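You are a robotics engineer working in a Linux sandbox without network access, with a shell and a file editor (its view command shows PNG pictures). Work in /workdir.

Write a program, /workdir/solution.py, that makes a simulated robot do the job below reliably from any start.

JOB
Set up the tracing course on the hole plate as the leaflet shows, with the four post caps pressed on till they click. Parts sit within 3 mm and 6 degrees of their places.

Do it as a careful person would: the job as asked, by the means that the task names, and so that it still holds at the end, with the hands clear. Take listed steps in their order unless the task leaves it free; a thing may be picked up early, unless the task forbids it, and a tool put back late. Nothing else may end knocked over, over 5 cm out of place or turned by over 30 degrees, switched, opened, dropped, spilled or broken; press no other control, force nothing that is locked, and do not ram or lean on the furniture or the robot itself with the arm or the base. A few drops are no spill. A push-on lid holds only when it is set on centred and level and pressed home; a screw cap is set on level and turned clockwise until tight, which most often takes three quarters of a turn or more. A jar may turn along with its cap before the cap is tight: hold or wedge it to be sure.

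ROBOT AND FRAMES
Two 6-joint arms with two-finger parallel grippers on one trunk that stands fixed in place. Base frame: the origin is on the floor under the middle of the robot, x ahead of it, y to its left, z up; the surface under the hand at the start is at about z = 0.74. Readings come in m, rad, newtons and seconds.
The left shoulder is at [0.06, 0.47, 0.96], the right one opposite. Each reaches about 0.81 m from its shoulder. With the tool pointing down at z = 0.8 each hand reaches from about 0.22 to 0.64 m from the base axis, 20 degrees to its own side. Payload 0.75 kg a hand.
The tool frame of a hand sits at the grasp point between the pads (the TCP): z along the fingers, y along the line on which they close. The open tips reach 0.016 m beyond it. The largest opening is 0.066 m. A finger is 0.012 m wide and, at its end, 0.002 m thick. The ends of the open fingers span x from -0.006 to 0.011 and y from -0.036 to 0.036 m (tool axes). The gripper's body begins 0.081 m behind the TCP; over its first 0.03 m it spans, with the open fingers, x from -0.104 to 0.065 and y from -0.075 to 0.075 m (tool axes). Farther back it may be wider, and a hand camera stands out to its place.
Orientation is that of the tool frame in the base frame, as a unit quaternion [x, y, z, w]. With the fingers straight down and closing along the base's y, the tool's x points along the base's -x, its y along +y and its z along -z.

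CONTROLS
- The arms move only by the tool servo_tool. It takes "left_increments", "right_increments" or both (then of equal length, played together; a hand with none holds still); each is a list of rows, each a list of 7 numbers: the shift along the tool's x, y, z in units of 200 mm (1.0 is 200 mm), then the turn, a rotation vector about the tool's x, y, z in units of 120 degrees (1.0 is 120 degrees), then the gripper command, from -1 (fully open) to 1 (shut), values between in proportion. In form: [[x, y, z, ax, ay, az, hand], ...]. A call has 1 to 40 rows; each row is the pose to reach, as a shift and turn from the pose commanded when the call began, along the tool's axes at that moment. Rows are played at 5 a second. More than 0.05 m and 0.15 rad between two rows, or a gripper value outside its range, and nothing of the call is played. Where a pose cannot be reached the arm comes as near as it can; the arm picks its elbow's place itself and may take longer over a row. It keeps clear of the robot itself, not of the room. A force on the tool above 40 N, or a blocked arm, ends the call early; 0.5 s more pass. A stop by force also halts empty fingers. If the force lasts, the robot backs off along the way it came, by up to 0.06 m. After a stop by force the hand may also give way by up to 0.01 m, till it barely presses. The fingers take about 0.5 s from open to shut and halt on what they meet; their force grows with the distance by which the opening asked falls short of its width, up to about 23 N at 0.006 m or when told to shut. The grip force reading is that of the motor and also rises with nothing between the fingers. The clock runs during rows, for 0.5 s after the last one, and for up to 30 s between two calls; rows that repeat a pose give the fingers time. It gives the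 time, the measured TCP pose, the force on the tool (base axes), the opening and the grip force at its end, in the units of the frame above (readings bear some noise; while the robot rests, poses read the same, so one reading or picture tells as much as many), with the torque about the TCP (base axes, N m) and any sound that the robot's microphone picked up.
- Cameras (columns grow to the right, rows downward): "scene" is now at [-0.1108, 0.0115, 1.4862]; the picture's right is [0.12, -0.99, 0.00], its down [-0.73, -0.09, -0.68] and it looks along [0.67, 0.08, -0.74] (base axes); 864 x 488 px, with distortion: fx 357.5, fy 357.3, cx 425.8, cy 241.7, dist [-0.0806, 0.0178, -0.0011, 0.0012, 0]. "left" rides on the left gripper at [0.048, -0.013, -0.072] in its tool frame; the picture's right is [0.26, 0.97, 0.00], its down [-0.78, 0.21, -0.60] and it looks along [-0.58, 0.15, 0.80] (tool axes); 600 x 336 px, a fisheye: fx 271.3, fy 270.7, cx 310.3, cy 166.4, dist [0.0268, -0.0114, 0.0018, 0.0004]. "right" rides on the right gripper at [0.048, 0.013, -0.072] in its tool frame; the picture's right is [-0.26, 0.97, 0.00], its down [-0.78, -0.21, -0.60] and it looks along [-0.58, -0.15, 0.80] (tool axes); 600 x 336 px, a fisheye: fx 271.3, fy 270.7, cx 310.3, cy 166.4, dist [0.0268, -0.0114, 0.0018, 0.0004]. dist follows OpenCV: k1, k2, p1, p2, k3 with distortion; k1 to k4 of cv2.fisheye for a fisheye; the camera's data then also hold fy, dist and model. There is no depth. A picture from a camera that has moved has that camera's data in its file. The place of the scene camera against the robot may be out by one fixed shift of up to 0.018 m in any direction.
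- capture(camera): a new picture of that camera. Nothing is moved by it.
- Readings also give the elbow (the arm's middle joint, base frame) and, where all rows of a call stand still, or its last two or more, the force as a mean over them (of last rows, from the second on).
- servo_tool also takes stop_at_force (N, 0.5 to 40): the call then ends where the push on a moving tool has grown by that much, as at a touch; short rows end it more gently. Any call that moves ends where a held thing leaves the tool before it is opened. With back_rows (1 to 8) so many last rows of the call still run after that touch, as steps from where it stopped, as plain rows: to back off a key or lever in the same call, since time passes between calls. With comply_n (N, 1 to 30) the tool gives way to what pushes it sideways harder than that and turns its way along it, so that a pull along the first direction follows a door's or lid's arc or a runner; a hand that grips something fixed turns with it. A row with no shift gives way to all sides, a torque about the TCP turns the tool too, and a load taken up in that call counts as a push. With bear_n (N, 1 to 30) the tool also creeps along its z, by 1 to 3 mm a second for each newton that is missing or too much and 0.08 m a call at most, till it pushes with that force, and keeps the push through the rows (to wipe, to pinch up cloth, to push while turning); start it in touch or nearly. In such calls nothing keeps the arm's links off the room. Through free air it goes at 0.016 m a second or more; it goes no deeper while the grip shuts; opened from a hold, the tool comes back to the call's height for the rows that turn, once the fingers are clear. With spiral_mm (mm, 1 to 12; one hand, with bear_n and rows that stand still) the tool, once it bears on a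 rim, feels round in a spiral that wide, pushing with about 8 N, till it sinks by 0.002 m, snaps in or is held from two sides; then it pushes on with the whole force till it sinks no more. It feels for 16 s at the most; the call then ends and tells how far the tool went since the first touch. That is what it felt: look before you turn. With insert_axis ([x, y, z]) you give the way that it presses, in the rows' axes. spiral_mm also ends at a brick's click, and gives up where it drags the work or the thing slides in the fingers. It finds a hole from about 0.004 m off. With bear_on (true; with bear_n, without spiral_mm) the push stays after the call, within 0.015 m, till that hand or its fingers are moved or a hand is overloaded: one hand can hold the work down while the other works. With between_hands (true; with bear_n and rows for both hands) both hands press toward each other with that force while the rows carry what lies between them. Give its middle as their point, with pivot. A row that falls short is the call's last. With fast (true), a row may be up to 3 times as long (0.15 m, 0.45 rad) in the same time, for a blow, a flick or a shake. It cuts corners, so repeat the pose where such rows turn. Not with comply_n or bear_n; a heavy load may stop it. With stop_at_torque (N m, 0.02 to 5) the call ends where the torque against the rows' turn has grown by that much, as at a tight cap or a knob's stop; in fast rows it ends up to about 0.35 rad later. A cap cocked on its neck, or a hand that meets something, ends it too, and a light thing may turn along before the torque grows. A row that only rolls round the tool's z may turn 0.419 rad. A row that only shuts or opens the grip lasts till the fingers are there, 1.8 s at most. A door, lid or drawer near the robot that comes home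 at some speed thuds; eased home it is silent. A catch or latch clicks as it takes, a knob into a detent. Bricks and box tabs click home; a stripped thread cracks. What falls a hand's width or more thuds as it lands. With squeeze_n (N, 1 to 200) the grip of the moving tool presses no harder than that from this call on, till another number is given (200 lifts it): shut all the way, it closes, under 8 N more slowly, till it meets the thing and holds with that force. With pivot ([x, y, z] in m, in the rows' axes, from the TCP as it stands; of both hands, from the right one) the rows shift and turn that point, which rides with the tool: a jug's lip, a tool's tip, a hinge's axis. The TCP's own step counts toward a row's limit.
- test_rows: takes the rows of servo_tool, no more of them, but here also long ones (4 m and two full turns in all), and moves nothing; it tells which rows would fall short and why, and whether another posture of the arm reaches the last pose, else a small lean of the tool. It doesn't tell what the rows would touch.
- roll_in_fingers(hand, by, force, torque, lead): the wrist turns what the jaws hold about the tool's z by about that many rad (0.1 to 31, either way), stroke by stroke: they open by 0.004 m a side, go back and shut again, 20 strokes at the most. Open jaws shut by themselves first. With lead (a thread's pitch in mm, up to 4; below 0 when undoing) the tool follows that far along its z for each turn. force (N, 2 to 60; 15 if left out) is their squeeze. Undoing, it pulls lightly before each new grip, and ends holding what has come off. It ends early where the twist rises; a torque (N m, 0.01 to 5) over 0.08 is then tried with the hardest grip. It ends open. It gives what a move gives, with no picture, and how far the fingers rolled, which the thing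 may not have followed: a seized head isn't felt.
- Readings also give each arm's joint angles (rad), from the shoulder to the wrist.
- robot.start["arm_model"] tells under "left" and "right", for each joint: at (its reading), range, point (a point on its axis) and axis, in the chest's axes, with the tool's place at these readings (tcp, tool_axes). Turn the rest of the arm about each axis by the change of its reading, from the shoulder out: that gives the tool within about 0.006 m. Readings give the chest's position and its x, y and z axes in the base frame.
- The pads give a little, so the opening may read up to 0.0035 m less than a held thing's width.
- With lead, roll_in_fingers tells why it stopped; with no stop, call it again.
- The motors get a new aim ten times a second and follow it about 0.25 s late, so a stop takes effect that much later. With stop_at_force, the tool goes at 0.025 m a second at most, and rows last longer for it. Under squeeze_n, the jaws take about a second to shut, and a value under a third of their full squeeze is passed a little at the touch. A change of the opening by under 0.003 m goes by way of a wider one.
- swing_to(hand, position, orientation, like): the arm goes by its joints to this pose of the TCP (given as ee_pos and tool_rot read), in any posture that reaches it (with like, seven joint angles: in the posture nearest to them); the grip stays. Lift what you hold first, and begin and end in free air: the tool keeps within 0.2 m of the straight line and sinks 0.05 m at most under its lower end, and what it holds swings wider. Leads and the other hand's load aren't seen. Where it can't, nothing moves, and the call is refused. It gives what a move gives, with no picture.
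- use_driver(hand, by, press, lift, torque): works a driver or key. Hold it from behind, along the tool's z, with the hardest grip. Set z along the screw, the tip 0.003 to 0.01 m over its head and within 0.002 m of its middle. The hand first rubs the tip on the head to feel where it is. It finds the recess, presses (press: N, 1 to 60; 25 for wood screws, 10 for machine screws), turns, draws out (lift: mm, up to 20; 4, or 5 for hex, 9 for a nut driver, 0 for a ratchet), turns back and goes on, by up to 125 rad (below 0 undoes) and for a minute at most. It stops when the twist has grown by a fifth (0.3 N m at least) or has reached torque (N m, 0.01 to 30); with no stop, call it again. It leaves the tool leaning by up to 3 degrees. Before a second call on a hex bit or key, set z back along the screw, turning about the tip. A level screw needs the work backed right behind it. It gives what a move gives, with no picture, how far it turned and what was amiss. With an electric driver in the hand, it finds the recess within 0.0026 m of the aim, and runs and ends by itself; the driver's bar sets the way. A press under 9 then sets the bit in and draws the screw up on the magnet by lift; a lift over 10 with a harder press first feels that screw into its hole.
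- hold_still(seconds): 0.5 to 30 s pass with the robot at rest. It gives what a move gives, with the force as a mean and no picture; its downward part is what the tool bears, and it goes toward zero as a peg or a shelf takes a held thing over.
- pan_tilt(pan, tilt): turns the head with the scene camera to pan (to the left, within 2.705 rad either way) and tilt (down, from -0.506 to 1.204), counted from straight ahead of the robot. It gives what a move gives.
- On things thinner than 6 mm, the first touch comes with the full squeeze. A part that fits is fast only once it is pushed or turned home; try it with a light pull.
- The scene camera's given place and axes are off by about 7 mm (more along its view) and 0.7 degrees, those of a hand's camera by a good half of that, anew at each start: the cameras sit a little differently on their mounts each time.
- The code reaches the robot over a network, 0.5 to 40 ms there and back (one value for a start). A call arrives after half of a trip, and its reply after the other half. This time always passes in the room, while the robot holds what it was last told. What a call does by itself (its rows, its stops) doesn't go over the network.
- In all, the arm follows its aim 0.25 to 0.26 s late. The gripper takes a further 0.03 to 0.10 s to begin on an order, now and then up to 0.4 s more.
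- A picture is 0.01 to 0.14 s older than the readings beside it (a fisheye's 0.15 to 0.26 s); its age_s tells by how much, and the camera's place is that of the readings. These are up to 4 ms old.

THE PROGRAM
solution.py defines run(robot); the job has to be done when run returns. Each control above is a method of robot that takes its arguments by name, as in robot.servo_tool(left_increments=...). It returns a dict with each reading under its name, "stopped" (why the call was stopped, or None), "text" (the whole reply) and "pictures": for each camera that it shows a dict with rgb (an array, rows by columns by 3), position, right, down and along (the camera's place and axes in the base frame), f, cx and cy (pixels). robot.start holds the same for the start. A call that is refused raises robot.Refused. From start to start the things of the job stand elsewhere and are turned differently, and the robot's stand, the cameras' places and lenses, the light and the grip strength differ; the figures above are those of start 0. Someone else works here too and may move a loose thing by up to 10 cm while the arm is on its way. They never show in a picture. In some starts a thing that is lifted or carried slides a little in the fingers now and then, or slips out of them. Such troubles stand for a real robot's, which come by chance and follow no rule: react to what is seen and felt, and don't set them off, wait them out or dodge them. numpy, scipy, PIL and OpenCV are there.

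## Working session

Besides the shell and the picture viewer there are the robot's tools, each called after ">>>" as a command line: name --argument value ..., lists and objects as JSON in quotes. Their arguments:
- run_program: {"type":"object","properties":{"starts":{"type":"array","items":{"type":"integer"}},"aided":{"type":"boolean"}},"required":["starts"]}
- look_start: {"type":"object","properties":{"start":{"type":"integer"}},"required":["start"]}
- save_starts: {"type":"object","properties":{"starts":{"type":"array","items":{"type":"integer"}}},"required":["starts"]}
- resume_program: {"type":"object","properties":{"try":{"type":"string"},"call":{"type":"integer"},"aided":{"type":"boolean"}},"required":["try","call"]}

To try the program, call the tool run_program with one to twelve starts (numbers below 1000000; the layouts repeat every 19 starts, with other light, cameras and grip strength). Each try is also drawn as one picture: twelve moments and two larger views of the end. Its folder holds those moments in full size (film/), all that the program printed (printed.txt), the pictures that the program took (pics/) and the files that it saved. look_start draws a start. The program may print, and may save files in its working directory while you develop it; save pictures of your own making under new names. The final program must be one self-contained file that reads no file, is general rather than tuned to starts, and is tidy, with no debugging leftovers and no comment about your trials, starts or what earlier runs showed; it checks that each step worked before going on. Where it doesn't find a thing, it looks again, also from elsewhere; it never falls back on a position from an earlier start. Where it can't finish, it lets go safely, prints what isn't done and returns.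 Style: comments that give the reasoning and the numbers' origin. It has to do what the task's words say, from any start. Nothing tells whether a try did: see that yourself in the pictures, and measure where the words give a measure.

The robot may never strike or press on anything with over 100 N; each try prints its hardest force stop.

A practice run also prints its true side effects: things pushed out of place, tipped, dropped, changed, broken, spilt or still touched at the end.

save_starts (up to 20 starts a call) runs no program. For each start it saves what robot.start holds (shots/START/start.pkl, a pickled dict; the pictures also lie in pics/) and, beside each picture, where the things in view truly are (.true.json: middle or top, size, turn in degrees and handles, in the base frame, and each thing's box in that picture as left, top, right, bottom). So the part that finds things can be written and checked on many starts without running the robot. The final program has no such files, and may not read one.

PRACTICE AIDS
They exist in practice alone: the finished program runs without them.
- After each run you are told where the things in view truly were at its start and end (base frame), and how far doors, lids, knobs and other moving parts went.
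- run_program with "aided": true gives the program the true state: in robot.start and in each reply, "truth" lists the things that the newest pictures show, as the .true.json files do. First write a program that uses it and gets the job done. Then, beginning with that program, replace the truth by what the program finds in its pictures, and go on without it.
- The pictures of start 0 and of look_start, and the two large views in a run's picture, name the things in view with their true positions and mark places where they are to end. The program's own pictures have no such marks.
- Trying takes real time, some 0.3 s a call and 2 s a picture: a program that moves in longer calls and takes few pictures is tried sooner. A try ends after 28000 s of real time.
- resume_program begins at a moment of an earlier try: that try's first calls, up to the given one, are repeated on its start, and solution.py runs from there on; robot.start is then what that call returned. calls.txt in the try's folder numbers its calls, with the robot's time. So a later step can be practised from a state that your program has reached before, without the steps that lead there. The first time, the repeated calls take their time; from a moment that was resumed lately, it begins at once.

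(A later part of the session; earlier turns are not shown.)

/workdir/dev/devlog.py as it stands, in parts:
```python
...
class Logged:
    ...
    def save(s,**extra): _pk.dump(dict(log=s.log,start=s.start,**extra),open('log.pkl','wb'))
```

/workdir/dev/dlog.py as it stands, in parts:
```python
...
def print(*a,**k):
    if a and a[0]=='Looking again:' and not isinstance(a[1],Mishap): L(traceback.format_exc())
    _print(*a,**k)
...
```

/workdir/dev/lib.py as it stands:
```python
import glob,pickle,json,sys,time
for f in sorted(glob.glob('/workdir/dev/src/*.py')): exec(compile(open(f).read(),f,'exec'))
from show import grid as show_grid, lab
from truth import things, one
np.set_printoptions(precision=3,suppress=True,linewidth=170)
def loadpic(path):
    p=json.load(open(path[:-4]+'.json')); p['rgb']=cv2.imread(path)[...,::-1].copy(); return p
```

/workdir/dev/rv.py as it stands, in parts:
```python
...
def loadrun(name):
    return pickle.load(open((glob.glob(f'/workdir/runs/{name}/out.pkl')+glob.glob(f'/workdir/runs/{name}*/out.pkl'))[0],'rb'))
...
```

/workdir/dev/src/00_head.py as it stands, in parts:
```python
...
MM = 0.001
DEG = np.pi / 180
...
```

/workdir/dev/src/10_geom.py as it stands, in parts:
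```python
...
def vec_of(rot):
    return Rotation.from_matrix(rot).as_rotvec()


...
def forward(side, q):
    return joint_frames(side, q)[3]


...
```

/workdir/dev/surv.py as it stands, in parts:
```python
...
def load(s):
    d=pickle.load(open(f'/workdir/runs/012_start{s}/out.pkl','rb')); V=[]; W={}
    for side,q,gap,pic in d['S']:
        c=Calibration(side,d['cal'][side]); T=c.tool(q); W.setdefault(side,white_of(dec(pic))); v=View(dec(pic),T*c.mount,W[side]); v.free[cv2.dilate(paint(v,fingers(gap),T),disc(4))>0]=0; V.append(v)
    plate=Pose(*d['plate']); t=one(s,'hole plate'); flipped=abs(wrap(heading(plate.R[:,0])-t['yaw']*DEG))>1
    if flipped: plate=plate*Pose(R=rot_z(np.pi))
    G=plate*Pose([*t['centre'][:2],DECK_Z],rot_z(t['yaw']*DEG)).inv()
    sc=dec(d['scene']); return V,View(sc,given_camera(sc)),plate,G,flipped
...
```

>>> run_program --starts '[0,1,2,3,5,6,8,16]'

```text
start 0: the program ran to its end; ended at 1476 s after 1373 calls; force stops 0; side effects: none; picture: runs/020_start0/film.png
truly, at the start (base frame, m): hole plate middle [0.464, 0.018, 0.753], turned 0.0 degrees; start cone middle [0.308, -0.071, 0.769], turned 83.0 degrees; gauge ball middle [0.63, -0.031, 0.773], turned -4.0 degrees; teach point middle [0.399, -0.437, 0.775], turned -128.0 degrees; finish cone middle [0.561, -0.129, 0.769], turned 91.0 degrees; course post middle [0.554, -0.207, 0.784], turned -93.0 degrees; course post middle [0.552, -0.257, 0.784], turned -93.0 degrees; course post middle [0.549, -0.307, 0.784], turned -93.0 degrees; course post middle [0.546, -0.357, 0.784], turned -93.0 degrees; wave contour middle [0.601, 0.249, 0.801], turned -97.0 degrees; zigzag contour middle [0.492, 0.262, 0.803], turned -97.0 degrees; arch contour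 middle [0.547, 0.256, 0.806], turned -97.0 degrees; spacer ring middle [0.429, 0.305, 0.766], turned -97.0 degrees; spacer ring middle [0.42, 0.236, 0.766], turned -97.0 degrees; post cap middle [0.395, -0.198, 0.771], turned -93.0 degrees; post cap middle [0.392, -0.248, 0.771], turned -93.0 degrees
truly, at the end (base frame, m): hole plate middle [0.464, 0.018, 0.753], turned 0.0 degrees; start cone middle [0.364, -0.002, 0.777], turned 83.0 degrees; gauge ball middle [0.484, 0.038, 0.781], turned -2.0 degrees; teach point middle [0.444, -0.002, 0.783], turned -98.0 degrees; finish cone middle [0.564, 0.038, 0.777], turned 122.0 degrees; course post middle [0.524, 0.078, 0.784], turned 9.0 degrees; course post middle [0.404, -0.042, 0.784], turned -79.0 degrees; course post middle [0.404, 0.078, 0.784], turned -80.0 degrees; wave contour middle [0.464, -0.042, 0.823], turned -1.0 degrees; zigzag contour middle [0.464, 0.078, 0.825], turned 0.0 degrees; arch contour middle [0.404, 0.018, 0.836], turned -90.0 degrees; spacer ring middle [0.524, 0.078, 0.804], turned -84.0 degrees; spacer ring middle [0.524, -0.042, 0.804], turned -177.0 degrees; post cap middle [0.524, -0.042, 0.818], turned -113.0 degrees; post cap middle [0.524, 0.078, 0.818], turned -33.0 degrees; post cap middle [0.404, -0.042, 0.818], turned -72.0 degrees
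Looking again: the post is not between the fingers
The course is set up.

start 1: the program ran to its end; ended at 2072 s after 1898 calls; force stops 0; side effects: none; picture: runs/020_start1/film.png
truly, at the start (base frame, m): hole plate middle [0.437, -0.061, 0.753], turned -7.0 degrees; start cone middle [0.327, -0.219, 0.769], turned 90.0 degrees; gauge ball middle [0.315, -0.325, 0.75], turned 93.0 degrees; teach point middle [0.655, -0.474, 0.775], turned 63.0 degrees; finish cone middle [0.533, -0.25, 0.769], turned -160.0 degrees; course post middle [0.571, -0.307, 0.784], turned -88.0 degrees; course post middle [0.573, -0.357, 0.784], turned -88.0 degrees; course post middle [0.575, -0.407, 0.784], turned -88.0 degrees; course post middle [0.577, -0.457, 0.784], turned -88.0 degrees; wave contour middle [0.581, 0.175, 0.801], turned -90.0 degrees; zigzag contour middle [0.471, 0.176, 0.803], turned -90.0 degrees; arch contour middle [0.526, 0.175, 0.806], turned -90.0 degrees; spacer ring middle [0.403, 0.211, 0.766], turned -90.0 degrees; spacer ring middle [0.403, 0.141, 0.766], turned -90.0 degrees; post cap middle [0.412, -0.313, 0.771], turned -88.0 degrees; post cap middle [0.414, -0.363, 0.771], turned -88.0 degrees
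truly, at the end (base frame, m): hole plate middle [0.437, -0.061, 0.753], turned -7.0 degrees; start cone middle [0.335, -0.07, 0.777], turned 107.0 degrees; gauge ball middle [0.459, -0.044, 0.781], turned -130.0 degrees; teach point middle [0.415, -0.079, 0.783], turned 91.0 degrees; finish cone middle [0.539, -0.053, 0.777], turned -170.0 degrees; course post middle [0.384, 0.005, 0.784], turned -27.0 degrees; course post middle [0.37, -0.114, 0.784], turned -36.0 degrees; wave contour middle [0.43, -0.12, 0.823], turned -7.0 degrees; zigzag contour middle [0.444, -0.001, 0.825], turned -7.0 degrees; arch contour middle [0.377, -0.054, 0.836], turned -97.0 degrees; post cap middle [0.503, -0.008, 0.818], turned -93.0 degrees; post cap middle [0.384, 0.005, 0.818], turned 15.0 degrees; post cap middle [0.49, -0.128, 0.818], turned -70.0 degrees; post cap middle [0.37, -0.114, 0.818], turned -47.0 degrees; tracing course parts board middle [0.498, -0.383, 0.753], turned -89.0 degrees; tracing course parts board middle [0.492, 0.176, 0.755], turned -91.0 degrees
Looking again: the finish cone is not between the fingers
Looking again: the gauge ball does not go in
Looking again: the wave contour is not between the fingers
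Looking again: the wave contour is not between the fingers
Looking again: the wave contour is not between the fingers
Looking again: there is no way to bring the ring at E1
The course is set up.

start 2: the program ran to its end; ended at 1255 s after 1030 calls; force stops 1, the hardest at 40 N; side effects: none; picture: runs/020_start2/film.png
truly, at the start (base frame, m): hole plate middle [0.481, 0.005, 0.753], turned -98.0 degrees; start cone middle [0.63, -0.185, 0.769], turned -139.0 degrees; gauge ball middle [0.641, -0.12, 0.773], turned 104.0 degrees; teach point middle [0.417, -0.404, 0.775], turned -93.0 degrees; finish cone middle [0.331, -0.178, 0.769], turned -169.0 degrees; course post middle [0.565, -0.205, 0.784], turned -90.0 degrees; course post middle [0.565, -0.255, 0.784], turned -90.0 degrees; course post middle [0.565, -0.305, 0.784], turned -90.0 degrees; course post middle [0.565, -0.355, 0.784], turned -90.0 degrees; wave contour middle [0.53, 0.269, 0.801], turned -88.0 degrees; zigzag contour middle [0.421, 0.266, 0.803], turned -88.0 degrees; arch contour middle [0.475, 0.268, 0.806], turned -88.0 degrees; spacer ring middle [0.352, 0.299, 0.766], turned -88.0 degrees; spacer ring middle [0.354, 0.229, 0.766], turned -88.0 degrees; post cap middle [0.405, -0.205, 0.771], turned -90.0 degrees; post cap middle [0.405, -0.255, 0.771], turned -90.0 degrees
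truly, at the end (base frame, m): hole plate middle [0.481, 0.005, 0.753], turned -98.0 degrees; start cone middle [0.474, 0.106, 0.777], turned -165.0 degrees; gauge ball middle [0.498, -0.018, 0.781], turned 117.0 degrees; teach point middle [0.464, 0.027, 0.783], turned -11.0 degrees; finish cone middle [0.488, -0.097, 0.777], turned -176.0 degrees; course post middle [0.574, -0.252, 0.798], turned -151.0 degrees; course post middle [0.46, -0.087, 0.771], turned -40.0 degrees; course post middle [0.565, -0.305, 0.784], turned -90.0 degrees; course post middle [0.565, -0.355, 0.784], turned -90.0 degrees; wave contour middle [0.53, 0.269, 0.801], turned -88.0 degrees; zigzag contour middle [0.421, 0.266, 0.803], turned -88.0 degrees; arch contour middle [0.475, 0.268, 0.806], turned -88.0 degrees; spacer ring middle [0.352, 0.299, 0.766], turned -88.0 degrees; spacer ring middle [0.354, 0.229, 0.766], turned -88.0 degrees; post cap middle [0.405, -0.205, 0.771], turned -90.0 degrees; post cap middle [0.405, -0.255, 0.771], turned -90.0 degrees
Looking again: the gauge ball is not between the fingers
Looking again: the gauge ball is not between the fingers
Looking again: the post is not where it was
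Looking again: the post is not where it was
Looking again: the post is not between the fingers
Looking again: the right arm was stopped: stopped in row 1 (right hand): the force on the tool passed its limit at 40 N (the readings are from after the stop); the commanded pose is now the measured one
Looking again: the post is not between the fingers
Looking again: the post is not where it was
Looking again: the post is not between the fingers
Not done: post at B1, post at E1, post at B4, post at E4, zigzag contour at B4-E4, wave contour at B1-E1, arch contour at B1-B4, ring at E1, ring at E4, cap at B1, cap at E1, cap at B4, cap at E4

start 3: the program ran to its end; ended at 1385 s after 1303 calls; force stops 0; side effects: none; picture: runs/020_start3/film.png
truly, at the start (base frame, m): hole plate middle [0.399, -0.055, 0.753], turned 165.0 degrees; start cone middle [0.618, -0.493, 0.769], turned 64.0 degrees; gauge ball middle [0.538, -0.531, 0.773], turned -167.0 degrees; teach point middle [0.377, -0.517, 0.775], turned 59.0 degrees; finish cone middle [0.611, -0.216, 0.769], turned 112.0 degrees; course post middle [0.515, -0.255, 0.784], turned -90.0 degrees; course post middle [0.515, -0.305, 0.784], turned -90.0 degrees; course post middle [0.515, -0.355, 0.784], turned -90.0 degrees; course post middle [0.515, -0.405, 0.784], turned -90.0 degrees; wave contour middle [0.573, 0.225, 0.801], turned -81.0 degrees; zigzag contour middle [0.464, 0.209, 0.803], turned -81.0 degrees; arch contour middle [0.518, 0.217, 0.806], turned -81.0 degrees; spacer ring middle [0.391, 0.233, 0.766], turned -81.0 degrees; spacer ring middle [0.402, 0.164, 0.766], turned -81.0 degrees; post cap middle [0.355, -0.255, 0.771], turned -90.0 degrees; post cap middle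 [0.355, -0.305, 0.771], turned -90.0 degrees
truly, at the end (base frame, m): hole plate middle [0.399, -0.055, 0.753], turned 165.0 degrees; start cone middle [0.501, -0.061, 0.777], turned 122.0 degrees; gauge ball middle [0.374, -0.069, 0.781], turned -102.0 degrees; teach point middle [0.423, -0.04, 0.783], turned 131.0 degrees; finish cone middle [0.297, -0.048, 0.777], turned 126.0 degrees; course post middle [0.473, -0.012, 0.784], turned -94.0 degrees; course post middle [0.356, 0.019, 0.784], turned -84.0 degrees; course post middle [0.441, -0.128, 0.784], turned -85.0 degrees; course post middle [0.325, -0.097, 0.784], turned -49.0 degrees; wave contour middle [0.414, 0.003, 0.823], turned -14.0 degrees; zigzag contour middle [0.383, -0.113, 0.825], turned -15.0 degrees; arch contour middle [0.457, -0.07, 0.836], turned -105.0 degrees; spacer ring middle [0.325, -0.097, 0.804], turned -64.0 degrees; spacer ring middle [0.356, 0.019, 0.804], turned -67.0 degrees; post cap middle [0.473, -0.012, 0.818], turned 145.0 degrees; post cap middle [0.356, 0.019, 0.818], turned -86.0 degrees
Looking again: the finish cone is not between the fingers
Looking again: the post is not between the fingers
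The course is set up.

start 5: the program ran to its end; ended at 1686 s after 1573 calls; force stops 0; side effects: none; picture: runs/020_start5/film.png
truly, at the start (base frame, m): hole plate middle [0.488, 0.01, 0.753], turned -178.0 degrees; start cone middle [0.539, -0.514, 0.769], turned 66.0 degrees; gauge ball middle [0.496, -0.16, 0.773], turned 27.0 degrees; teach point middle [0.676, -0.321, 0.775], turned 33.0 degrees; finish cone middle [0.401, -0.427, 0.769], turned -25.0 degrees; course post middle [0.565, -0.205, 0.784], turned -90.0 degrees; course post middle [0.565, -0.255, 0.784], turned -90.0 degrees; course post middle [0.565, -0.305, 0.784], turned -90.0 degrees; course post middle [0.565, -0.355, 0.784], turned -90.0 degrees; wave contour middle [0.536, 0.322, 0.795], turned 87.0 degrees; zigzag contour middle [0.422, 0.35, 0.795], turned -8.0 degrees; arch contour middle [0.432, 0.169, 0.798], turned 3.0 degrees; spacer ring middle [0.387, 0.297, 0.766], turned -86.0 degrees; spacer ring middle [0.391, 0.227, 0.766], turned -86.0 degrees; post cap middle [0.405, -0.205, 0.771], turned -90.0 degrees; post cap middle [0.405, -0.255, 0.771], turned -90.0 degrees
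truly, at the end (base frame, m): hole plate middle [0.488, 0.01, 0.753], turned -178.0 degrees; start cone middle [0.587, 0.033, 0.777], turned -144.0 degrees; gauge ball middle [0.469, -0.01, 0.781], turned 0.0 degrees; teach point middle [0.507, 0.031, 0.783], turned 64.0 degrees; finish cone middle [0.389, -0.013, 0.777], turned -4.0 degrees; course post middle [0.55, -0.048, 0.784], turned -119.0 degrees; course post middle [0.546, 0.072, 0.784], turned 14.0 degrees; course post middle [0.431, -0.052, 0.784], turned -55.0 degrees; course post middle [0.426, 0.068, 0.784], turned -48.0 degrees; wave contour middle [0.486, 0.07, 0.823], turned -177.0 degrees; zigzag contour middle [0.491, -0.05, 0.825], turned -178.0 degrees; arch contour middle [0.548, 0.012, 0.836], turned -88.0 degrees; spacer ring middle [0.427, 0.068, 0.804], turned -64.0 degrees; spacer ring middle [0.431, -0.052, 0.804], turned -74.0 degrees; post cap middle [0.55, -0.048, 0.818], turned -95.0 degrees; post cap middle [0.546, 0.072, 0.818], turned -38.0 degrees
Looking again: the post is not between the fingers
Looking again: the post is not between the fingers
Looking again: the zigzag contour is not between the fingers
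Looking again: the wave contour is not between the fingers
Looking again: the cap is not between the fingers
The course is set up.

start 6: the program ran to its end; ended at 1579 s after 1510 calls; force stops 0; side effects: none; picture: runs/020_start6/film.png
truly, at the start (base frame, m): hole plate middle [0.393, -0.107, 0.753], turned 97.0 degrees; start cone middle [0.511, -0.524, 0.769], turned 75.0 degrees; gauge ball middle [0.532, -0.241, 0.773], turned -161.0 degrees; teach point middle [0.293, -0.422, 0.775], turned 57.0 degrees; finish cone middle [0.427, -0.542, 0.769], turned -163.0 degrees; course post middle [0.515, -0.305, 0.784], turned -90.0 degrees; course post middle [0.515, -0.355, 0.784], turned -90.0 degrees; course post middle [0.515, -0.405, 0.784], turned -90.0 degrees; course post middle [0.515, -0.455, 0.784], turned -90.0 degrees; wave contour middle [0.575, 0.182, 0.801], turned -85.0 degrees; zigzag contour middle [0.465, 0.172, 0.803], turned -85.0 degrees; arch contour middle [0.52, 0.177, 0.806], turned -85.0 degrees; spacer ring middle [0.394, 0.2, 0.766], turned -85.0 degrees; spacer ring middle [0.401, 0.13, 0.766], turned -85.0 degrees; post cap middle [0.369, -0.317, 0.771], turned 125.0 degrees; post cap middle [0.355, -0.355, 0.771], turned -90.0 degrees
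truly, at the end (base frame, m): hole plate middle [0.393, -0.107, 0.753], turned 97.0 degrees; start cone middle [0.424, -0.204, 0.777], turned 112.0 degrees; gauge ball middle [0.371, -0.09, 0.781], turned -104.0 degrees; teach point middle [0.415, -0.125, 0.783], turned 154.0 degrees; finish cone middle [0.362, -0.01, 0.777], turned -96.0 degrees; course post middle [0.445, -0.041, 0.784], turned -94.0 degrees; course post middle [0.459, -0.16, 0.784], turned -105.0 degrees; course post middle [0.326, -0.055, 0.784], turned -12.0 degrees; course post middle [0.34, -0.174, 0.784], turned -45.0 degrees; wave contour middle [0.452, -0.101, 0.823], turned -83.0 degrees; zigzag contour middle [0.333, -0.114, 0.825], turned -84.0 degrees; arch contour middle [0.4, -0.167, 0.836], turned -173.0 degrees; spacer ring middle [0.326, -0.054, 0.804], turned -119.0 degrees; spacer ring middle [0.445, -0.041, 0.804], turned -93.0 degrees; post cap middle [0.445, -0.041, 0.818], turned -178.0 degrees; post cap middle [0.459, -0.16, 0.818], turned 37.0 degrees
Looking again: the start cone is not between the fingers
Looking again: the arch contour is not between the fingers
Looking again: the arch contour is not between the fingers
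Looking again: the cap is not between the fingers
The course is set up.

start 8: the program ran to its end; ended at 2183 s after 1964 calls; force stops 0; side effects: none; picture: runs/020_start8/film.png
truly, at the start (base frame, m): hole plate middle [0.505, -0.009, 0.753], turned 88.0 degrees; start cone middle [0.646, -0.127, 0.769], turned -141.0 degrees; gauge ball middle [0.636, -0.014, 0.773], turned -178.0 degrees; teach point middle [0.323, -0.144, 0.775], turned 20.0 degrees; finish cone middle [0.649, -0.174, 0.769], turned -89.0 degrees; course post middle [0.574, -0.218, 0.784], turned -94.0 degrees; course post middle [0.57, -0.268, 0.784], turned -94.0 degrees; course post middle [0.567, -0.318, 0.784], turned -94.0 degrees; course post middle [0.563, -0.368, 0.784], turned -94.0 degrees; wave contour middle [0.612, 0.256, 0.801], turned -90.0 degrees; zigzag contour middle [0.502, 0.257, 0.803], turned -90.0 degrees; arch contour middle [0.557, 0.257, 0.806], turned -90.0 degrees; spacer ring middle [0.434, 0.292, 0.766], turned -90.0 degrees; spacer ring middle [0.433, 0.222, 0.766], turned -90.0 degrees; post cap middle [0.414, -0.207, 0.771], turned -94.0 degrees; post cap middle [0.411, -0.257, 0.771], turned -94.0 degrees
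truly, at the end (base frame, m): hole plate middle [0.505, -0.009, 0.753], turned 88.0 degrees; start cone middle [0.522, -0.11, 0.777], turned -162.0 degrees; gauge ball middle [0.486, 0.012, 0.781], turned 139.0 degrees; teach point middle [0.524, -0.03, 0.783], turned 17.0 degrees; finish cone middle [0.488, 0.092, 0.777], turned -32.0 degrees; course post middle [0.567, 0.049, 0.784], turned -78.0 degrees; course post middle [0.563, -0.071, 0.784], turned -43.0 degrees; course post middle [0.447, 0.053, 0.784], turned -36.0 degrees; course post middle [0.443, -0.067, 0.784], turned -26.0 degrees; wave contour middle [0.565, -0.01, 0.823], turned -92.0 degrees; zigzag contour middle [0.445, -0.007, 0.825], turned -92.0 degrees; arch contour middle [0.504, -0.068, 0.836], turned 178.0 degrees; spacer ring middle [0.447, 0.053, 0.804], turned -153.0 degrees; spacer ring middle [0.568, 0.05, 0.804], turned -132.0 degrees; post cap middle [0.567, 0.049, 0.818], turned -54.0 degrees; post cap middle [0.563, -0.071, 0.818], turned -128.0 degrees
Looking again: the start cone is not between the fingers
Looking again: the gauge ball is not between the fingers
Looking again: the post is not between the fingers
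Looking again: the post is not between the fingers
Looking again: the wave contour is not between the fingers
Looking again: the wave contour is not between the fingers
The course is set up.

start 16: the program ran to its end; ended at 2712 s after 2489 calls; force stops 0; side effects: none; picture: runs/020_start16/film.png
truly, at the start (base frame, m): hole plate middle [0.506, -0.07, 0.753], turned -152.0 degrees; start cone middle [0.644, -0.377, 0.769], turned -15.0 degrees; gauge ball middle [0.311, -0.298, 0.75], turned 91.0 degrees; teach point middle [0.306, -0.226, 0.775], turned 98.0 degrees; finish cone middle [0.497, -0.519, 0.769], turned -94.0 degrees; course post middle [0.565, -0.255, 0.784], turned -90.0 degrees; course post middle [0.565, -0.305, 0.784], turned -90.0 degrees; course post middle [0.565, -0.355, 0.784], turned -90.0 degrees; course post middle [0.565, -0.405, 0.784], turned -90.0 degrees; wave contour middle [0.561, 0.205, 0.801], turned -103.0 degrees; zigzag contour middle [0.454, 0.229, 0.803], turned -103.0 degrees; arch contour middle [0.507, 0.217, 0.806], turned -103.0 degrees; spacer ring middle [0.395, 0.278, 0.766], turned -103.0 degrees; spacer ring middle [0.38, 0.21, 0.766], turned -103.0 degrees; post cap middle [0.405, -0.255, 0.771], turned -90.0 degrees; post cap middle [0.405, -0.305, 0.771], turned -90.0 degrees
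truly, at the end (base frame, m): hole plate middle [0.506, -0.07, 0.753], turned -152.0 degrees; start cone middle [0.585, -0.005, 0.777], turned 91.0 degrees; gauge ball middle [0.498, -0.097, 0.781], turned -108.0 degrees; teach point middle [0.515, -0.043, 0.783], turned 76.0 degrees; finish cone middle [0.428, -0.135, 0.777], turned -44.0 degrees; course post middle [0.531, 0.012, 0.784], turned -29.0 degrees; course post middle [0.588, -0.095, 0.784], turned 16.0 degrees; course post middle [0.425, -0.045, 0.784], turned -95.0 degrees; course post middle [0.482, -0.151, 0.784], turned -64.0 degrees; wave contour middle [0.478, -0.017, 0.823], turned -152.0 degrees; zigzag contour middle [0.535, -0.123, 0.825], turned -152.0 degrees; arch contour middle [0.559, -0.042, 0.836], turned 118.0 degrees; spacer ring middle [0.482, -0.151, 0.804], turned -154.0 degrees; spacer ring middle [0.425, -0.045, 0.804], turned -25.0 degrees; post cap middle [0.531, 0.012, 0.818], turned 177.0 degrees; post cap middle [0.588, -0.095, 0.818], turned -84.0 degrees
Looking again: the start cone is not between the fingers
Looking again: the post is not between the fingers
Looking again: the post is not between the fingers
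Looking again: the zigzag contour is not between the fingers
Looking again: the zigzag contour is not between the fingers
Looking again: the wave contour is not between the fingers
Looking again: the wave contour is not between the fingers
Looking again: the wave contour is not between the fingers
Looking again: the arch contour is not between the fingers
Looking again: the arch contour is not between the fingers
Looking again: the arch contour is not between the fingers
Looking again: the arch contour is not between the fingers
The course is set up.
```

```bash
cd /workdir/runs; grep -B9 "MISHAP.*between" 020_start0/log.txt | cut -c1-230;  grep -B9 "MISHAP.*between" 020_start3/log.txt | cut -c1-230; grep -B9 "MISHAP.*between" 020_start16/log.txt | cut -c1-230 | sed -n '30,52p'; tail -qn1 020_start*/log.txt
```

```text
    #71 spot [0.1 0.6 0.1] [0. 0. 0.] 0.57
      settle rot [-0.1 -0.3 -0.1] -0.8,0.6,0.2|0 -0.1,-1.2,-0.5|-0 0.7,1.1,0.1|0 0.4,0.0,-0.5|-0 -2.9,-1.1,-1.7|0 -1.0,0.1,-3.1|-1 0.3,0.2,-3.1|0
    #72 spot [ 0.  -0.8  1. ] [0. 0. 0.] 0.61
      settle rot [-0.2  0.1  0.5] -2.8,-0.3,-1.9|-1 1.3,-0.1,-1.3|0 -0.6,-1.0,-2.4|0 -0.3,-1.1,-2.6|0 0.7,0.8,-2.3|-0 0.1,0.2,-2.8|-0 -0.8,0.1,-2.9|-0
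    #73 spot [-0.1 -0.2  0.2] [0. 0. 0.] 0.61
      settle rot [ 0.2 -0.7 -0.1] -2.3,0.1,-1.2|-1 1.5,-0.2,-2.2|-1 -1.3,-0.4,-2.8|-0 -1.7,0.7,-4.4|-2 2.3,-0.4,-4.4|-0 -0.5,-0.0,-4.7|-0 0.3,-0.2,-4.6|-0
    #74 spot [0.2 0.2 0. ] [0. 0. 0.] 0.60
      settle rot [ 0.2 -0.3 -0. ] -2.6,0.3,-1.5|-1 -0.9,0.3,-3.0|-1 -0.4,0.3,-3.3|-0 -0.1,-0.9,-3.7|-0 0.7,-0.0,-3.3|-0 0.3,0.1,-3.3|-0
    #75 spot [-0.1 -0.1  0.1] [0. 0. 0.] 0.62
!! MISHAP the post is not between the fingers
    #37 spot [ 1.8  0.4 -0. ] [0. 0. 0.] 0.67
      settle rot [ 0.1  0.1 -0. ] 1.3,-0.7,0.0|-0 -2.5,-0.3,-2.8|-1 0.6,1.0,-1.8|0 0.7,0.1,-2.5|-0 0.4,-0.6,-2.9|-0 -0.9,0.4,-3.3|-0 -0.1,-1.0,-4.2|-0
    #38 spot [-1.3 -1.   1.4] [0. 0. 0.] 0.70
      settle rot [ 0.  -0.4 -0. ] 0.1,0.2,0.8|0 -1.0,0.5,-2.4|-1 0.6,-0.6,-2.5|-0 -1.0,-0.2,-4.0|-0 -1.3,-0.2,-4.2|0 -0.8,-0.6,-4.2|0 1.5,0.2,-3.4|0
    #39 spot [-0.5 -0.4  0.1] [0. 0. 0.] 0.71
      settle rot [-0.3  0.7  0.3] 1.5,-0.2,0.6|0 -1.8,0.1,-2.1|-1 0.0,0.6,-1.7|0 -0.7,-1.0,-2.4|-0 1.2,0.3,-1.5|0 -0.2,0.6,-2.4|-0 -2.3,-0.9,-3.4|-0
    #40 spot [ 0.1  0.  -0. ] [0. 0. 0.] 0.70
      settle rot [-0.  -0.2  0.3] -1.4,-1.2,-3.7|-2 -0.0,-0.2,-4.7|-1
    #41 spot [-0.3 -0.  -0.1] [0. 0. 0.] 0.71
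!! MISHAP the finish cone is not between the fingers
--
    #91 spot [ 0.6  0.3 -0. ] [0. 0. 0.] 0.60
      settle rot [0.4 0.1 0.2] -0.5,0.9,-0.8|-1 -1.2,-0.5,-2.2|-1 0.3,0.0,-1.9|0
    #92 spot [-0.4 -1.   1.4] [0. 0. 0.] 0.65
      settle rot [ 0.2 -0.   0. ] -1.4,-0.4,-1.0|-1 -1.3,-0.8,-3.2|-2 -0.6,-0.4,-3.1|0 1.2,-0.2,-3.1|-0 -0.2,0.6,-2.9|0 0.3,1.1,-2.9|-0 0.4,0.3,-3.3|-0
    #93 spot [ 0.2  0.1 -0. ] [0. 0. 0.] 0.64
      settle rot [ 0.   0.2 -0.1] -3.4,0.0,-3.4|-3 -0.0,-0.3,-3.1|1
    #94 spot [-0.3 -0.1  0.2] [0. 0. 0.] 0.63
      settle rot [ 0.1 -0.  -0.2] 0.1,-1.0,-1.4|-1 -0.4,-0.3,-2.4|-1 0.3,0.7,-2.5|-0 -0.7,1.4,-3.0|-0 -1.5,-1.3,-4.3|-1 0.7,0.8,-4.1|-0 -0.7,-0.1,-4.9|-0
    #95 spot [ 0.1 -0.  -0. ] [0. 0. 0.] 0.63
!! MISHAP the post is not between the fingers
      settle rot [ 0.3 -0.3  0.1] -0.4,-0.9,-0.1|2 -2.4,0.3,-2.5|-2 -0.9,0.2,-2.5|-0 -0.2,-0.3,-2.5|-0 0.9,-0.0,-2.4|0 0.5,-0.2,-2.5|-0 0.4,-0.2,-2.6|-0
    #125 spot [-0.2  0.1 -0.1] [0. 0. 0.] 0.60
!! MISHAP the post is not between the fingers
--
    #154 spot [ 0.6 -0.9  0.7] [ 0.1  0.6 -0.3] 0.56
      settle rot [-0.1 -0.3  0.4] -0.3,0.3,-0.2|0 0.2,-0.6,-1.5|-1 -0.2,-0.4,-2.7|-0 -0.2,-0.4,-2.9|-0 -0.7,-0.6,-3.3|-0 0.1,0.7,-3.2|-0 0.2,0.7,-3.3|-0
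    #155 spot [ 0.   0.3 -0.8] [ 0.1 -0.1 -0. ] 0.52
      settle rot [-0.1 -0.   0.3] -1.0,-1.3,-1.5|-1 0.1,0.5,-1.5|0 0.0,-0.6,-1.9|-0 -0.5,-0.6,-2.1|-0 -0.6,1.1,-2.6|-1 0.2,-1.2,-3.4|-0 0.1,-0.2,-3.4|0
    #156 spot [-0.1  0.1 -0.1] [ 0.2 -0.   0.1] 0.52
      settle rot [0.2 0.1 0.3] -1.4,-1.4,-1.7|-1 -0.8,-1.1,-3.1|-1 0.7,-0.1,-3.2|-0 0.7,0.0,-3.2|-0 -0.8,-0.5,-3.7|-0 -0.4,0.1,-3.9|-0 -0.6,0.8,-3.9|-0
    #157 spot [-0.1 -0.3  0.2] [-0.3  0.1 -0. ] 0.51
      settle rot [-0.2  0.3  0.3] -0.7,-1.4,-1.5|-1 -0.7,-0.5,-2.3|-1 0.1,-0.7,-3.0|-0 0.6,1.8,-2.8|-0 -0.6,-0.6,-4.0|0 0.6,-1.8,-4.4|-0 -1.1,-1.1,-4.2|0
    #158 spot [ 0.2 -0.1  0.1] [-0.2  0.  -0.1] 0.52
!! MISHAP the zigzag contour is not between the fingers
--
    #175 spot [ 1.2 -1.4  1. ] [ 0.5 -0.3 -0.1] 0.53
      settle rot [-0.  -0.3 -0.4] -0.5,-0.1,0.0|0 -1.3,-1.7,-2.6|-1 0.5,-0.6,-2.6|0 1.0,1.4,-1.9|-0 -0.9,-0.4,-2.9|-0 -1.0,-0.9,-4.5|-1 1.2,0.4,-3.8|0
    #176 spot [-0.3 -0.8  0. ] [ 0.4 -0.2 -0.3] 0.49
      settle rot [-0.6  0.5 -0.1] 0.5,-1.3,-1.9|-1 -0.3,0.9,-0.9|0 -0.9,0.3,-1.1|0 -0.2,-1.2,-2.5|-0 0.9,0.7,-1.9|0 0.1,-0.1,-2.5|-0 -0.9,-2.3,-4.5|-1
    #177 spot [ 0.1  1.3 -0.9] [-0.   0.1 -0.1] 0.51
      settle rot [0.2 0.  0.2] 0.2,-0.8,-0.5|-0 0.1,-0.6,-1.2|0 0.1,-0.6,-1.7|0 0.0,-0.6,-1.8|0 -0.0,0.3,-2.8|-1
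    #178 spot [-0.3  0.5 -0.4] [ 0.2  0.2 -0.1] 0.50
      settle rot [-0.2  0.2  0.2] -0.3,0.3,0.2|0 -1.4,-0.4,-1.4|-1 1.3,-0.2,-1.6|-0 -0.7,0.3,-1.8|-0 0.3,-0.7,-2.3|0 -0.2,-0.4,-2.3|0 -0.6,-0.1,-2.2|0
end t=1476 real 2207 cpu 148
end t=2072 real 3021 cpu 210
end t=2712 real 3879 cpu 272
end t=1255 real 1799 cpu 192
end t=1385 real 2086 cpu 132
end t=1686 real 2414 cpu 139
end t=1579 real 2258 cpu 145
end t=2183 real 3115 cpu 231
```

```bash
cd /workdir/dev; cat > t_n.py <<'EOF'
from rv import *
np.set_printoptions(precision=2,suppress=True,linewidth=200)
rows=[]
for name in sys.argv[1:]:
    N=loadrun(name)['nudges']
    for a,b in zip(N,N[1:]):
        if a[0]!=b[0] or a[1]!='settle' or b[1]!='settle': continue
        pa,pb=forward(a[0],a[3]),forward(a[0],b[3])
        d=np.linalg.norm(pa.p-pb.p)/MM
        if abs(b[3][0]-a[3][0])>1e-6: continue
        qa,qb=forward(a[0],a[2]),forward(a[0],b[2])
        rows.append(np.r_[d,np.linalg.norm(vec_of(pa.R.T@pb.R))/DEG,(b[2]-a[2])/DEG,(b[3]-a[3])/DEG,b[5][:3]/MM,b[6]/MM,a[2][2],a[5][:3]/MM,(qb.p-qa.p)/MM,(pb.p-pa.p)/MM,a[4],b[4],int(name.split('start')[1])])
R=np.array(rows); print(len(R)); np.save('/tmp/R.npy',R)
for lo,hi in ((0,.4),(.4,.7),(.7,1),(1,1.5),(1.5,2.5),(2.5,4),(4,20)):
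    r=R[(R[:,0]>=lo)&(R[:,0]<hi)]
    print(lo,hi,len(r),'sd dq-dc',(r[:,2:8]-r[:,8:14]).std(0),'miss rms',np.sqrt((r[:,14:16]**2).mean(0)),'z over',(r[:,16]-r[:,21]-r[:,17]).mean().round(2),(r[:,16]-r[:,21]-r[:,17]).std().round(2))
for lo,hi in ((.4,.7),(.7,.9),(.9,1.3),(1.3,1.7),(1.7,3)):
    r=R[(R[:,18]>=lo)&(R[:,18]<hi)]
    print('q2',lo,hi,len(r),'sd dq-dc',(r[:,2:8]-r[:,8:14]).std(0),'miss rms',np.sqrt((r[:,14:16]**2).mean(0)))
for j in (3,4,5):
    same=R[:,28+j]==R[:,34+j]
    for t,m in (('same',same),('rev',~same)):
        r=R[m]; print(j,t,len(r),'slope',np.polyfit(r[:,8+j],r[:,2+j],1),'err along way',np.mean((r[:,2+j]-r[:,8+j])*r[:,34+j]).round(3))
EOF
python3 t_n.py 020_start{0,1,3,5,6,8,16}
```

```text
3082
0 0.4 70 sd dq-dc [0.03 0.07 0.12 0.53 0.28 0.82] miss rms [0.96 0.89] z over 0.46 1.01
0.4 0.7 362 sd dq-dc [0.03 0.09 0.14 0.37 0.26 0.68] miss rms [0.81 0.75] z over 0.42 0.92
0.7 1 609 sd dq-dc [0.03 0.08 0.18 0.39 0.29 0.69] miss rms [0.83 0.76] z over 0.32 1.11
1 1.5 905 sd dq-dc [0.03 0.1  0.19 0.33 0.29 0.63] miss rms [0.81 0.77] z over 0.36 1.23
1.5 2.5 838 sd dq-dc [0.04 0.12 0.22 0.34 0.33 0.62] miss rms [0.88 0.82] z over 0.25 1.8
2.5 4 201 sd dq-dc [0.03 0.16 0.23 0.29 0.31 0.59] miss rms [0.95 0.89] z over -1.28 3.9
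4 20 97 sd dq-dc [0.12 0.22 0.19 0.39 0.29 0.66] miss rms [1.8  1.29] z over -6.11 4.58
q2 0.4 0.7 368 sd dq-dc [0.03 0.2  0.46 0.23 0.45 0.61] miss rms [0.86 0.93]
q2 0.7 0.9 489 sd dq-dc [0.02 0.11 0.18 0.22 0.34 0.59] miss rms [0.89 0.84]
q2 0.9 1.3 737 sd dq-dc [0.05 0.11 0.11 0.25 0.28 0.6 ] miss rms [1.04 0.84]
q2 1.3 1.7 763 sd dq-dc [0.02 0.08 0.05 0.33 0.24 0.64] miss rms [0.82 0.76]
q2 1.7 3 721 sd dq-dc [0.04 0.08 0.05 0.55 0.23 0.76] miss rms [0.81 0.75]
3 same 1658 slope [ 1.17 -0.  ] err along way 0.087
3 rev 1424 slope [0.81 0.  ] err along way -0.125
4 same 1673 slope [1.07 0.01] err along way 0.039
4 rev 1409 slope [0.75 0.  ] err along way -0.129
5 same 1005 slope [ 1.32 -0.02] err along way 0.176
5 rev 2077 slope [0.54 0.  ] err along way -0.626
```

```bash
cd /workdir/dev; cat > /tmp/a.py <<'EOF'
import numpy as np
np.set_printoptions(precision=2,suppress=True,linewidth=200)
R=np.load('/tmp/R.npy'); e=R[:,22:25]-R[:,25:28]
for alo,ahi in ((0,.15),(.15,.3),(.3,.6),(.6,1),(1,1.6),(1.6,5)):
    s=''
    for lo,hi in ((0,.5),(.5,.8),(.8,1.2),(1.2,2),(2,4)):
        m=(R[:,0]>=lo)&(R[:,0]<hi)&(R[:,1]>=alo)&(R[:,1]<ahi)
        s+='  %4d %s'%(m.sum(),np.sqrt((e[m]**2).mean(0)) if m.sum()>2 else '      -         ')
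    print(alo,ahi,s)
for s in np.unique(R[:,-1]):
    m=(R[:,-1]==s)&(R[:,0]<2.5); print(s,np.sqrt((e[m]**2).mean(0)),(R[m,2:8]-R[m,8:14]).std(0))
m=R[:,0]<2.5
# lag-1 correlation of successive noise
same=np.linalg.norm(R[1:,19:22]-R[:-1,14:17],axis=1)<1e-6
print(same.sum(),[np.corrcoef(e[1:][same,k],e[:-1][same,k])[0,1].round(2) for k in range(3)])
EOF
python3 /tmp/a.py; sed -n 1,200p exp_k.py | head -30; ls /workdir/runs/018_start0
```

```text
0 0.15     21 [0.76 0.61 0.64]     3 [0.54 0.38 0.49]     3 [0.37 0.19 1.07]     1       -              2       -         
0.15 0.3     18 [0.62 0.64 0.55]   130 [0.75 0.69 1.02]    88 [0.88 0.7  1.28]     6 [0.8  0.92 1.58]    17 [0.51 0.87 2.25]
0.3 0.6      3 [0.74 0.66 0.98]    21 [0.67 0.68 0.43]   189 [0.75 0.73 1.18]   291 [0.84 0.75 0.96]    40 [0.95 0.94 1.63]
0.6 1     24 [0.89 0.84 0.77]    57 [0.76 0.6  0.71]   135 [0.81 0.72 0.96]   144 [0.81 0.7  0.79]   129 [0.87 0.8  1.06]
1 1.6    104 [0.78 0.73 1.03]   195 [0.78 0.72 1.18]   429 [0.79 0.72 1.3 ]   621 [0.79 0.75 1.4 ]   258 [0.83 0.81 1.57]
1.6 5      4 [0.49 0.8  0.32]     3 [0.56 0.21 0.69]    13 [0.56 0.72 0.91]    19 [0.41 0.47 1.45]    17 [0.73 0.69 2.99]
0.0 [0.73 0.77 1.2 ] [0.03 0.1  0.22 0.41 0.32 0.68]
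1.0 [0.82 0.71 1.08] [0.03 0.09 0.15 0.3  0.3  0.6 ]
3.0 [0.74 0.78 1.74] [0.03 0.13 0.34 0.37 0.33 0.71]
5.0 [0.8  0.73 1.17] [0.03 0.11 0.14 0.41 0.29 0.69]
6.0 [0.75 0.72 0.82] [0.03 0.07 0.1  0.34 0.26 0.66]
8.0 [0.79 0.73 1.3 ] [0.02 0.11 0.22 0.41 0.31 0.66]
16.0 [0.84 0.74 1.23] [0.04 0.1  0.16 0.29 0.29 0.61]
2562 [np.float64(0.12), np.float64(0.02), np.float64(0.03)]

import pickle
def run(robot):
    out=[]
    arms={s:Arm(robot,s) for s in SIDES}
    arms['left'].park(0.87); a=arms['right']; a.park(0.87)
    q0=np.array([40,50,38,-7,78,26])*DEG
    a.travel(forward('right',q0),0.87)
    c=inverse('right',a.commanded)
    for j,size in ((5,5),(0,1),(1,1.5),(4,0.3)):
      for tag,kw in (('plain',{}),('fast',dict(fast=True)),('comply',dict(comply_n=30)),('force',dict(stop_at_force=39)),('swing',None)):
        for k in range(14):
            c=c+np.eye(6)[j]*size*DEG*(-1)**k; pose=forward('right',c); t=a.reply['t']
            if kw is None: a.take(robot.swing_to(hand='right',position=pose.p.tolist(),like=np.insert(c,2,0).tolist(),orientation=Rotation.from_matrix(pose.R).as_quat().tolist())); a.commanded=pose
            else: a.drive([pose],**kw)
            out.append(((j,size,tag),c/DEG,a.q/DEG,a.reply['t']-t))
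    pickle.dump(out,open('exp.pkl','wb'))
calls.txt
exp.pkl
film
film.png
pics
printed.txt
solution.py
```

```bash
cd /workdir/dev; sed -n 200,206p /workdir/runs/020_start0/calls.txt | cut -c1-250; cat > /tmp/a.py <<'EOF'
import numpy as np
np.set_printoptions(precision=2,suppress=True,linewidth=200)
R=np.load('/tmp/R.npy')
same=np.r_[False,np.linalg.norm(R[1:,19:22]-R[:-1,14:17],axis=1)<1e-6]
ok=(R[:,0]<2.5)
i=np.nonzero(same&np.roll(same,1)&ok&np.roll(ok,1)&np.roll(ok,2))[0]; print(len(i))
for j in (1,2,3,4,5):
    dq,dc=R[:,2+j],R[:,8+j]; dw=R[:,34+j]-R[:,28+j]
    X=np.c_[dc[i],dc[i-1],dc[i-2],dq[i-1],dq[i-2],dw[i],dw[i-1],np.ones(len(i))]
    b=np.linalg.lstsq(X,dq[i],rcond=None)[0]; print(j,b,'res',(dq[i]-X@b).std().round(3),'raw',(dq[i]-dc[i]).std().round(3))
for k in range(3):
    dq,dc=R[:,22+k],R[:,25+k]
    X=np.c_[dc[i],dc[i-1],dc[i-2],dq[i-1],dq[i-2],np.ones(len(i))]
    b=np.linalg.lstsq(X,dq[i],rcond=None)[0]; print('xyz'[k],b,'res',(dq[i]-X@b).std().round(3),'raw',(dq[i]-dc[i]).std().round(3))
for r in R[300:322]: print(r[8:14],r[2:8],r[25:28],r[22:25])
EOF
python3 /tmp/a.py
```

```text
200 258.4 s servo_tool
201 259.4 s hold_still
202 259.4 s capture
203 260.4 s servo_tool
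204 261.1 s servo_tool
205 261.9 s servo_tool
206 262.6 s servo_tool
1589
1 [0.2  0.06 0.03 0.07 0.05 0.   0.   0.02] res 0.075 raw 0.079
2 [-0.   -0.    0.   -0.33 -0.09  0.    0.    0.  ] res 0.195 raw 0.205
3 [ 0.59  0.84  0.36 -0.71 -0.23 -0.02 -0.05  0.  ] res 0.315 raw 0.367
4 [ 0.72  0.5   0.26 -0.55 -0.24 -0.04 -0.02 -0.02] res 0.267 raw 0.306
5 [ 0.84  0.85  0.09 -0.63 -0.02 -0.25 -0.28 -0.01] res 0.36 raw 0.66
x [ 0.57  0.64  0.06 -0.48  0.05 -0.02] res 0.715 raw 0.764
y [ 0.59  0.41  0.21 -0.42 -0.18 -0.04] res 0.674 raw 0.721
z [ 0.38  0.22 -0.16 -0.36 -0.02 -0.35] res 1.108 raw 1.168
[-0.    0.04  0.   -0.18 -0.33  1.02] [ 0.01  0.08 -0.01  0.38 -0.51 -0.11] [0.89 0.48 0.03] [ 0.69  1.51 -0.11]
[ 0.    0.    0.   -0.48  0.28  0.33] [ 0.01  0.02 -0.1   0.01  0.22  0.  ] [-0.21 -1.16 -0.24] [-0.08  0.    0.07]
[ 0.    0.    0.   -0.54  0.13  0.37] [-0.    0.03 -0.04 -0.8  -0.08  0.52] [ 0.22 -0.9  -0.09] [ 1.15 -0.59  0.01]
[ 0.    0.03  0.    1.04 -0.23 -0.12] [ 0.03  0.06  0.14  1.61 -0.2  -0.8 ] [-0.57  1.63 -0.04] [-2.23  1.66 -0.97]
[ 0.    0.04  0.   -0.93 -0.39  1.64] [ 0.03  0.07 -0.01 -1.06 -0.4   1.41] [ 1.8  -0.2   0.08] [ 1.84 -0.18 -0.04]
[ 0.    0.    0.    0.23  0.01 -1.31] [ 0.02  0.02  0.01  0.16 -0.1  -0.76] [-0.26  0.22 -0.02] [-0.11  0.39 -0.11]
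[ 0.    0.05 -0.    0.23 -0.98 -1.13] [-0.02  0.44 -0.87 -0.02  0.1  -0.83] [1.56 2.96 0.08] [1.61 1.29 0.3 ]
[-0.    0.01  0.    0.21 -0.25  1.26] [-0.02  0.25 -0.54  0.17 -0.08  0.47] [ 0.06  1.11 -0.01] [0.92 1.53 0.38]
[ 0.    0.   -0.    0.1   0.37 -0.97] [-0.08 -0.09  0.76  0.52 -0.62 -0.06] [-1.07 -0.72 -0.39] [-1.06  0.16 -3.38]
[ 0.   -0.    0.   -0.3   0.09 -0.08] [ 0.    0.02  0.   -0.51  0.22 -0.36] [ 0.52 -0.92  0.1 ] [ 0.67 -1.71 -0.06]
[ 0.   -0.    0.    0.44 -0.26  1.12] [-0.01  0.1  -0.74  0.21  0.48  0.41] [-0.45  1.65 -0.03] [0.3  1.   2.84]
[ 0.   -0.    0.    0.17  0.25 -1.07] [-0.01  0.25 -0.43  0.41  0.49 -0.46] [-0.94 -0.25 -0.31] [-1.24  0.4  -0.73]
[ 0.    0.3   0.   -0.38 -0.19  1.29] [-0.05  0.04  0.25  0.1  -0.58  0.46] [ 0.94 -0.75 -2.9 ] [ 0.71  0.61 -1.51]
[ 0.    0.13 -0.   -0.24  0.41 -0.03] [ 0.   -0.03  0.29 -0.53  0.09  0.62] [-0.52 -1.75 -1.67] [ 0.34 -2.15 -1.19]
[ 0.    0.02  0.    0.4  -0.03 -1.47] [-0.01  0.    0.1   0.2   0.51 -1.07] [-0.91  0.95 -0.44] [-1.8  -1.21 -1.1 ]
[ 0.    0.04  0.    0.11 -0.78  1.28] [ 0.01  0.1  -0.13  0.22 -0.7   0.43] [1.43 2.18 0.16] [1.19 2.53 0.08]
[ 0.    0.   -0.   -0.25  0.26  0.01] [-0.02  0.    0.    0.02  0.    0.03] [ 0.01 -1.21 -0.08] [ 0.09 -0.16 -0.09]
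[ 0.    0.   -0.   -0.08  0.12 -0.89] [-0.   -0.06  0.33 -0.19 -0.38 -0.05] [-0.08 -0.49 -0.06] [ 0.55 -0.25 -0.84]
[0.   0.   0.   0.22 0.19 0.04] [ 0.01 -0.01  0.78 -0.1  -0.3  -0.03] [-0.94  0.03 -0.28] [-1.25 -1.51 -4.32]
[-0.    0.02  0.   -0.05 -0.41  0.02] [ 0.01  0.09 -0.01 -0.62 -0.02  0.76] [1.15 0.73 0.09] [ 0.51 -0.92 -0.53]
[ 0.    0.03  0.    0.66 -0.34 -1.55] [-0.01  0.    0.02  1.02 -0.32 -1.69] [ 0.2   1.57 -0.01] [-0.24  1.91  0.05]
[ 0.    0.    0.   -0.54 -0.04  1.75] [-0.02  0.11  0.02 -0.57 -0.26  1.47] [ 0.66 -0.67  0.04] [ 0.96 -0.7  -0.72]
```

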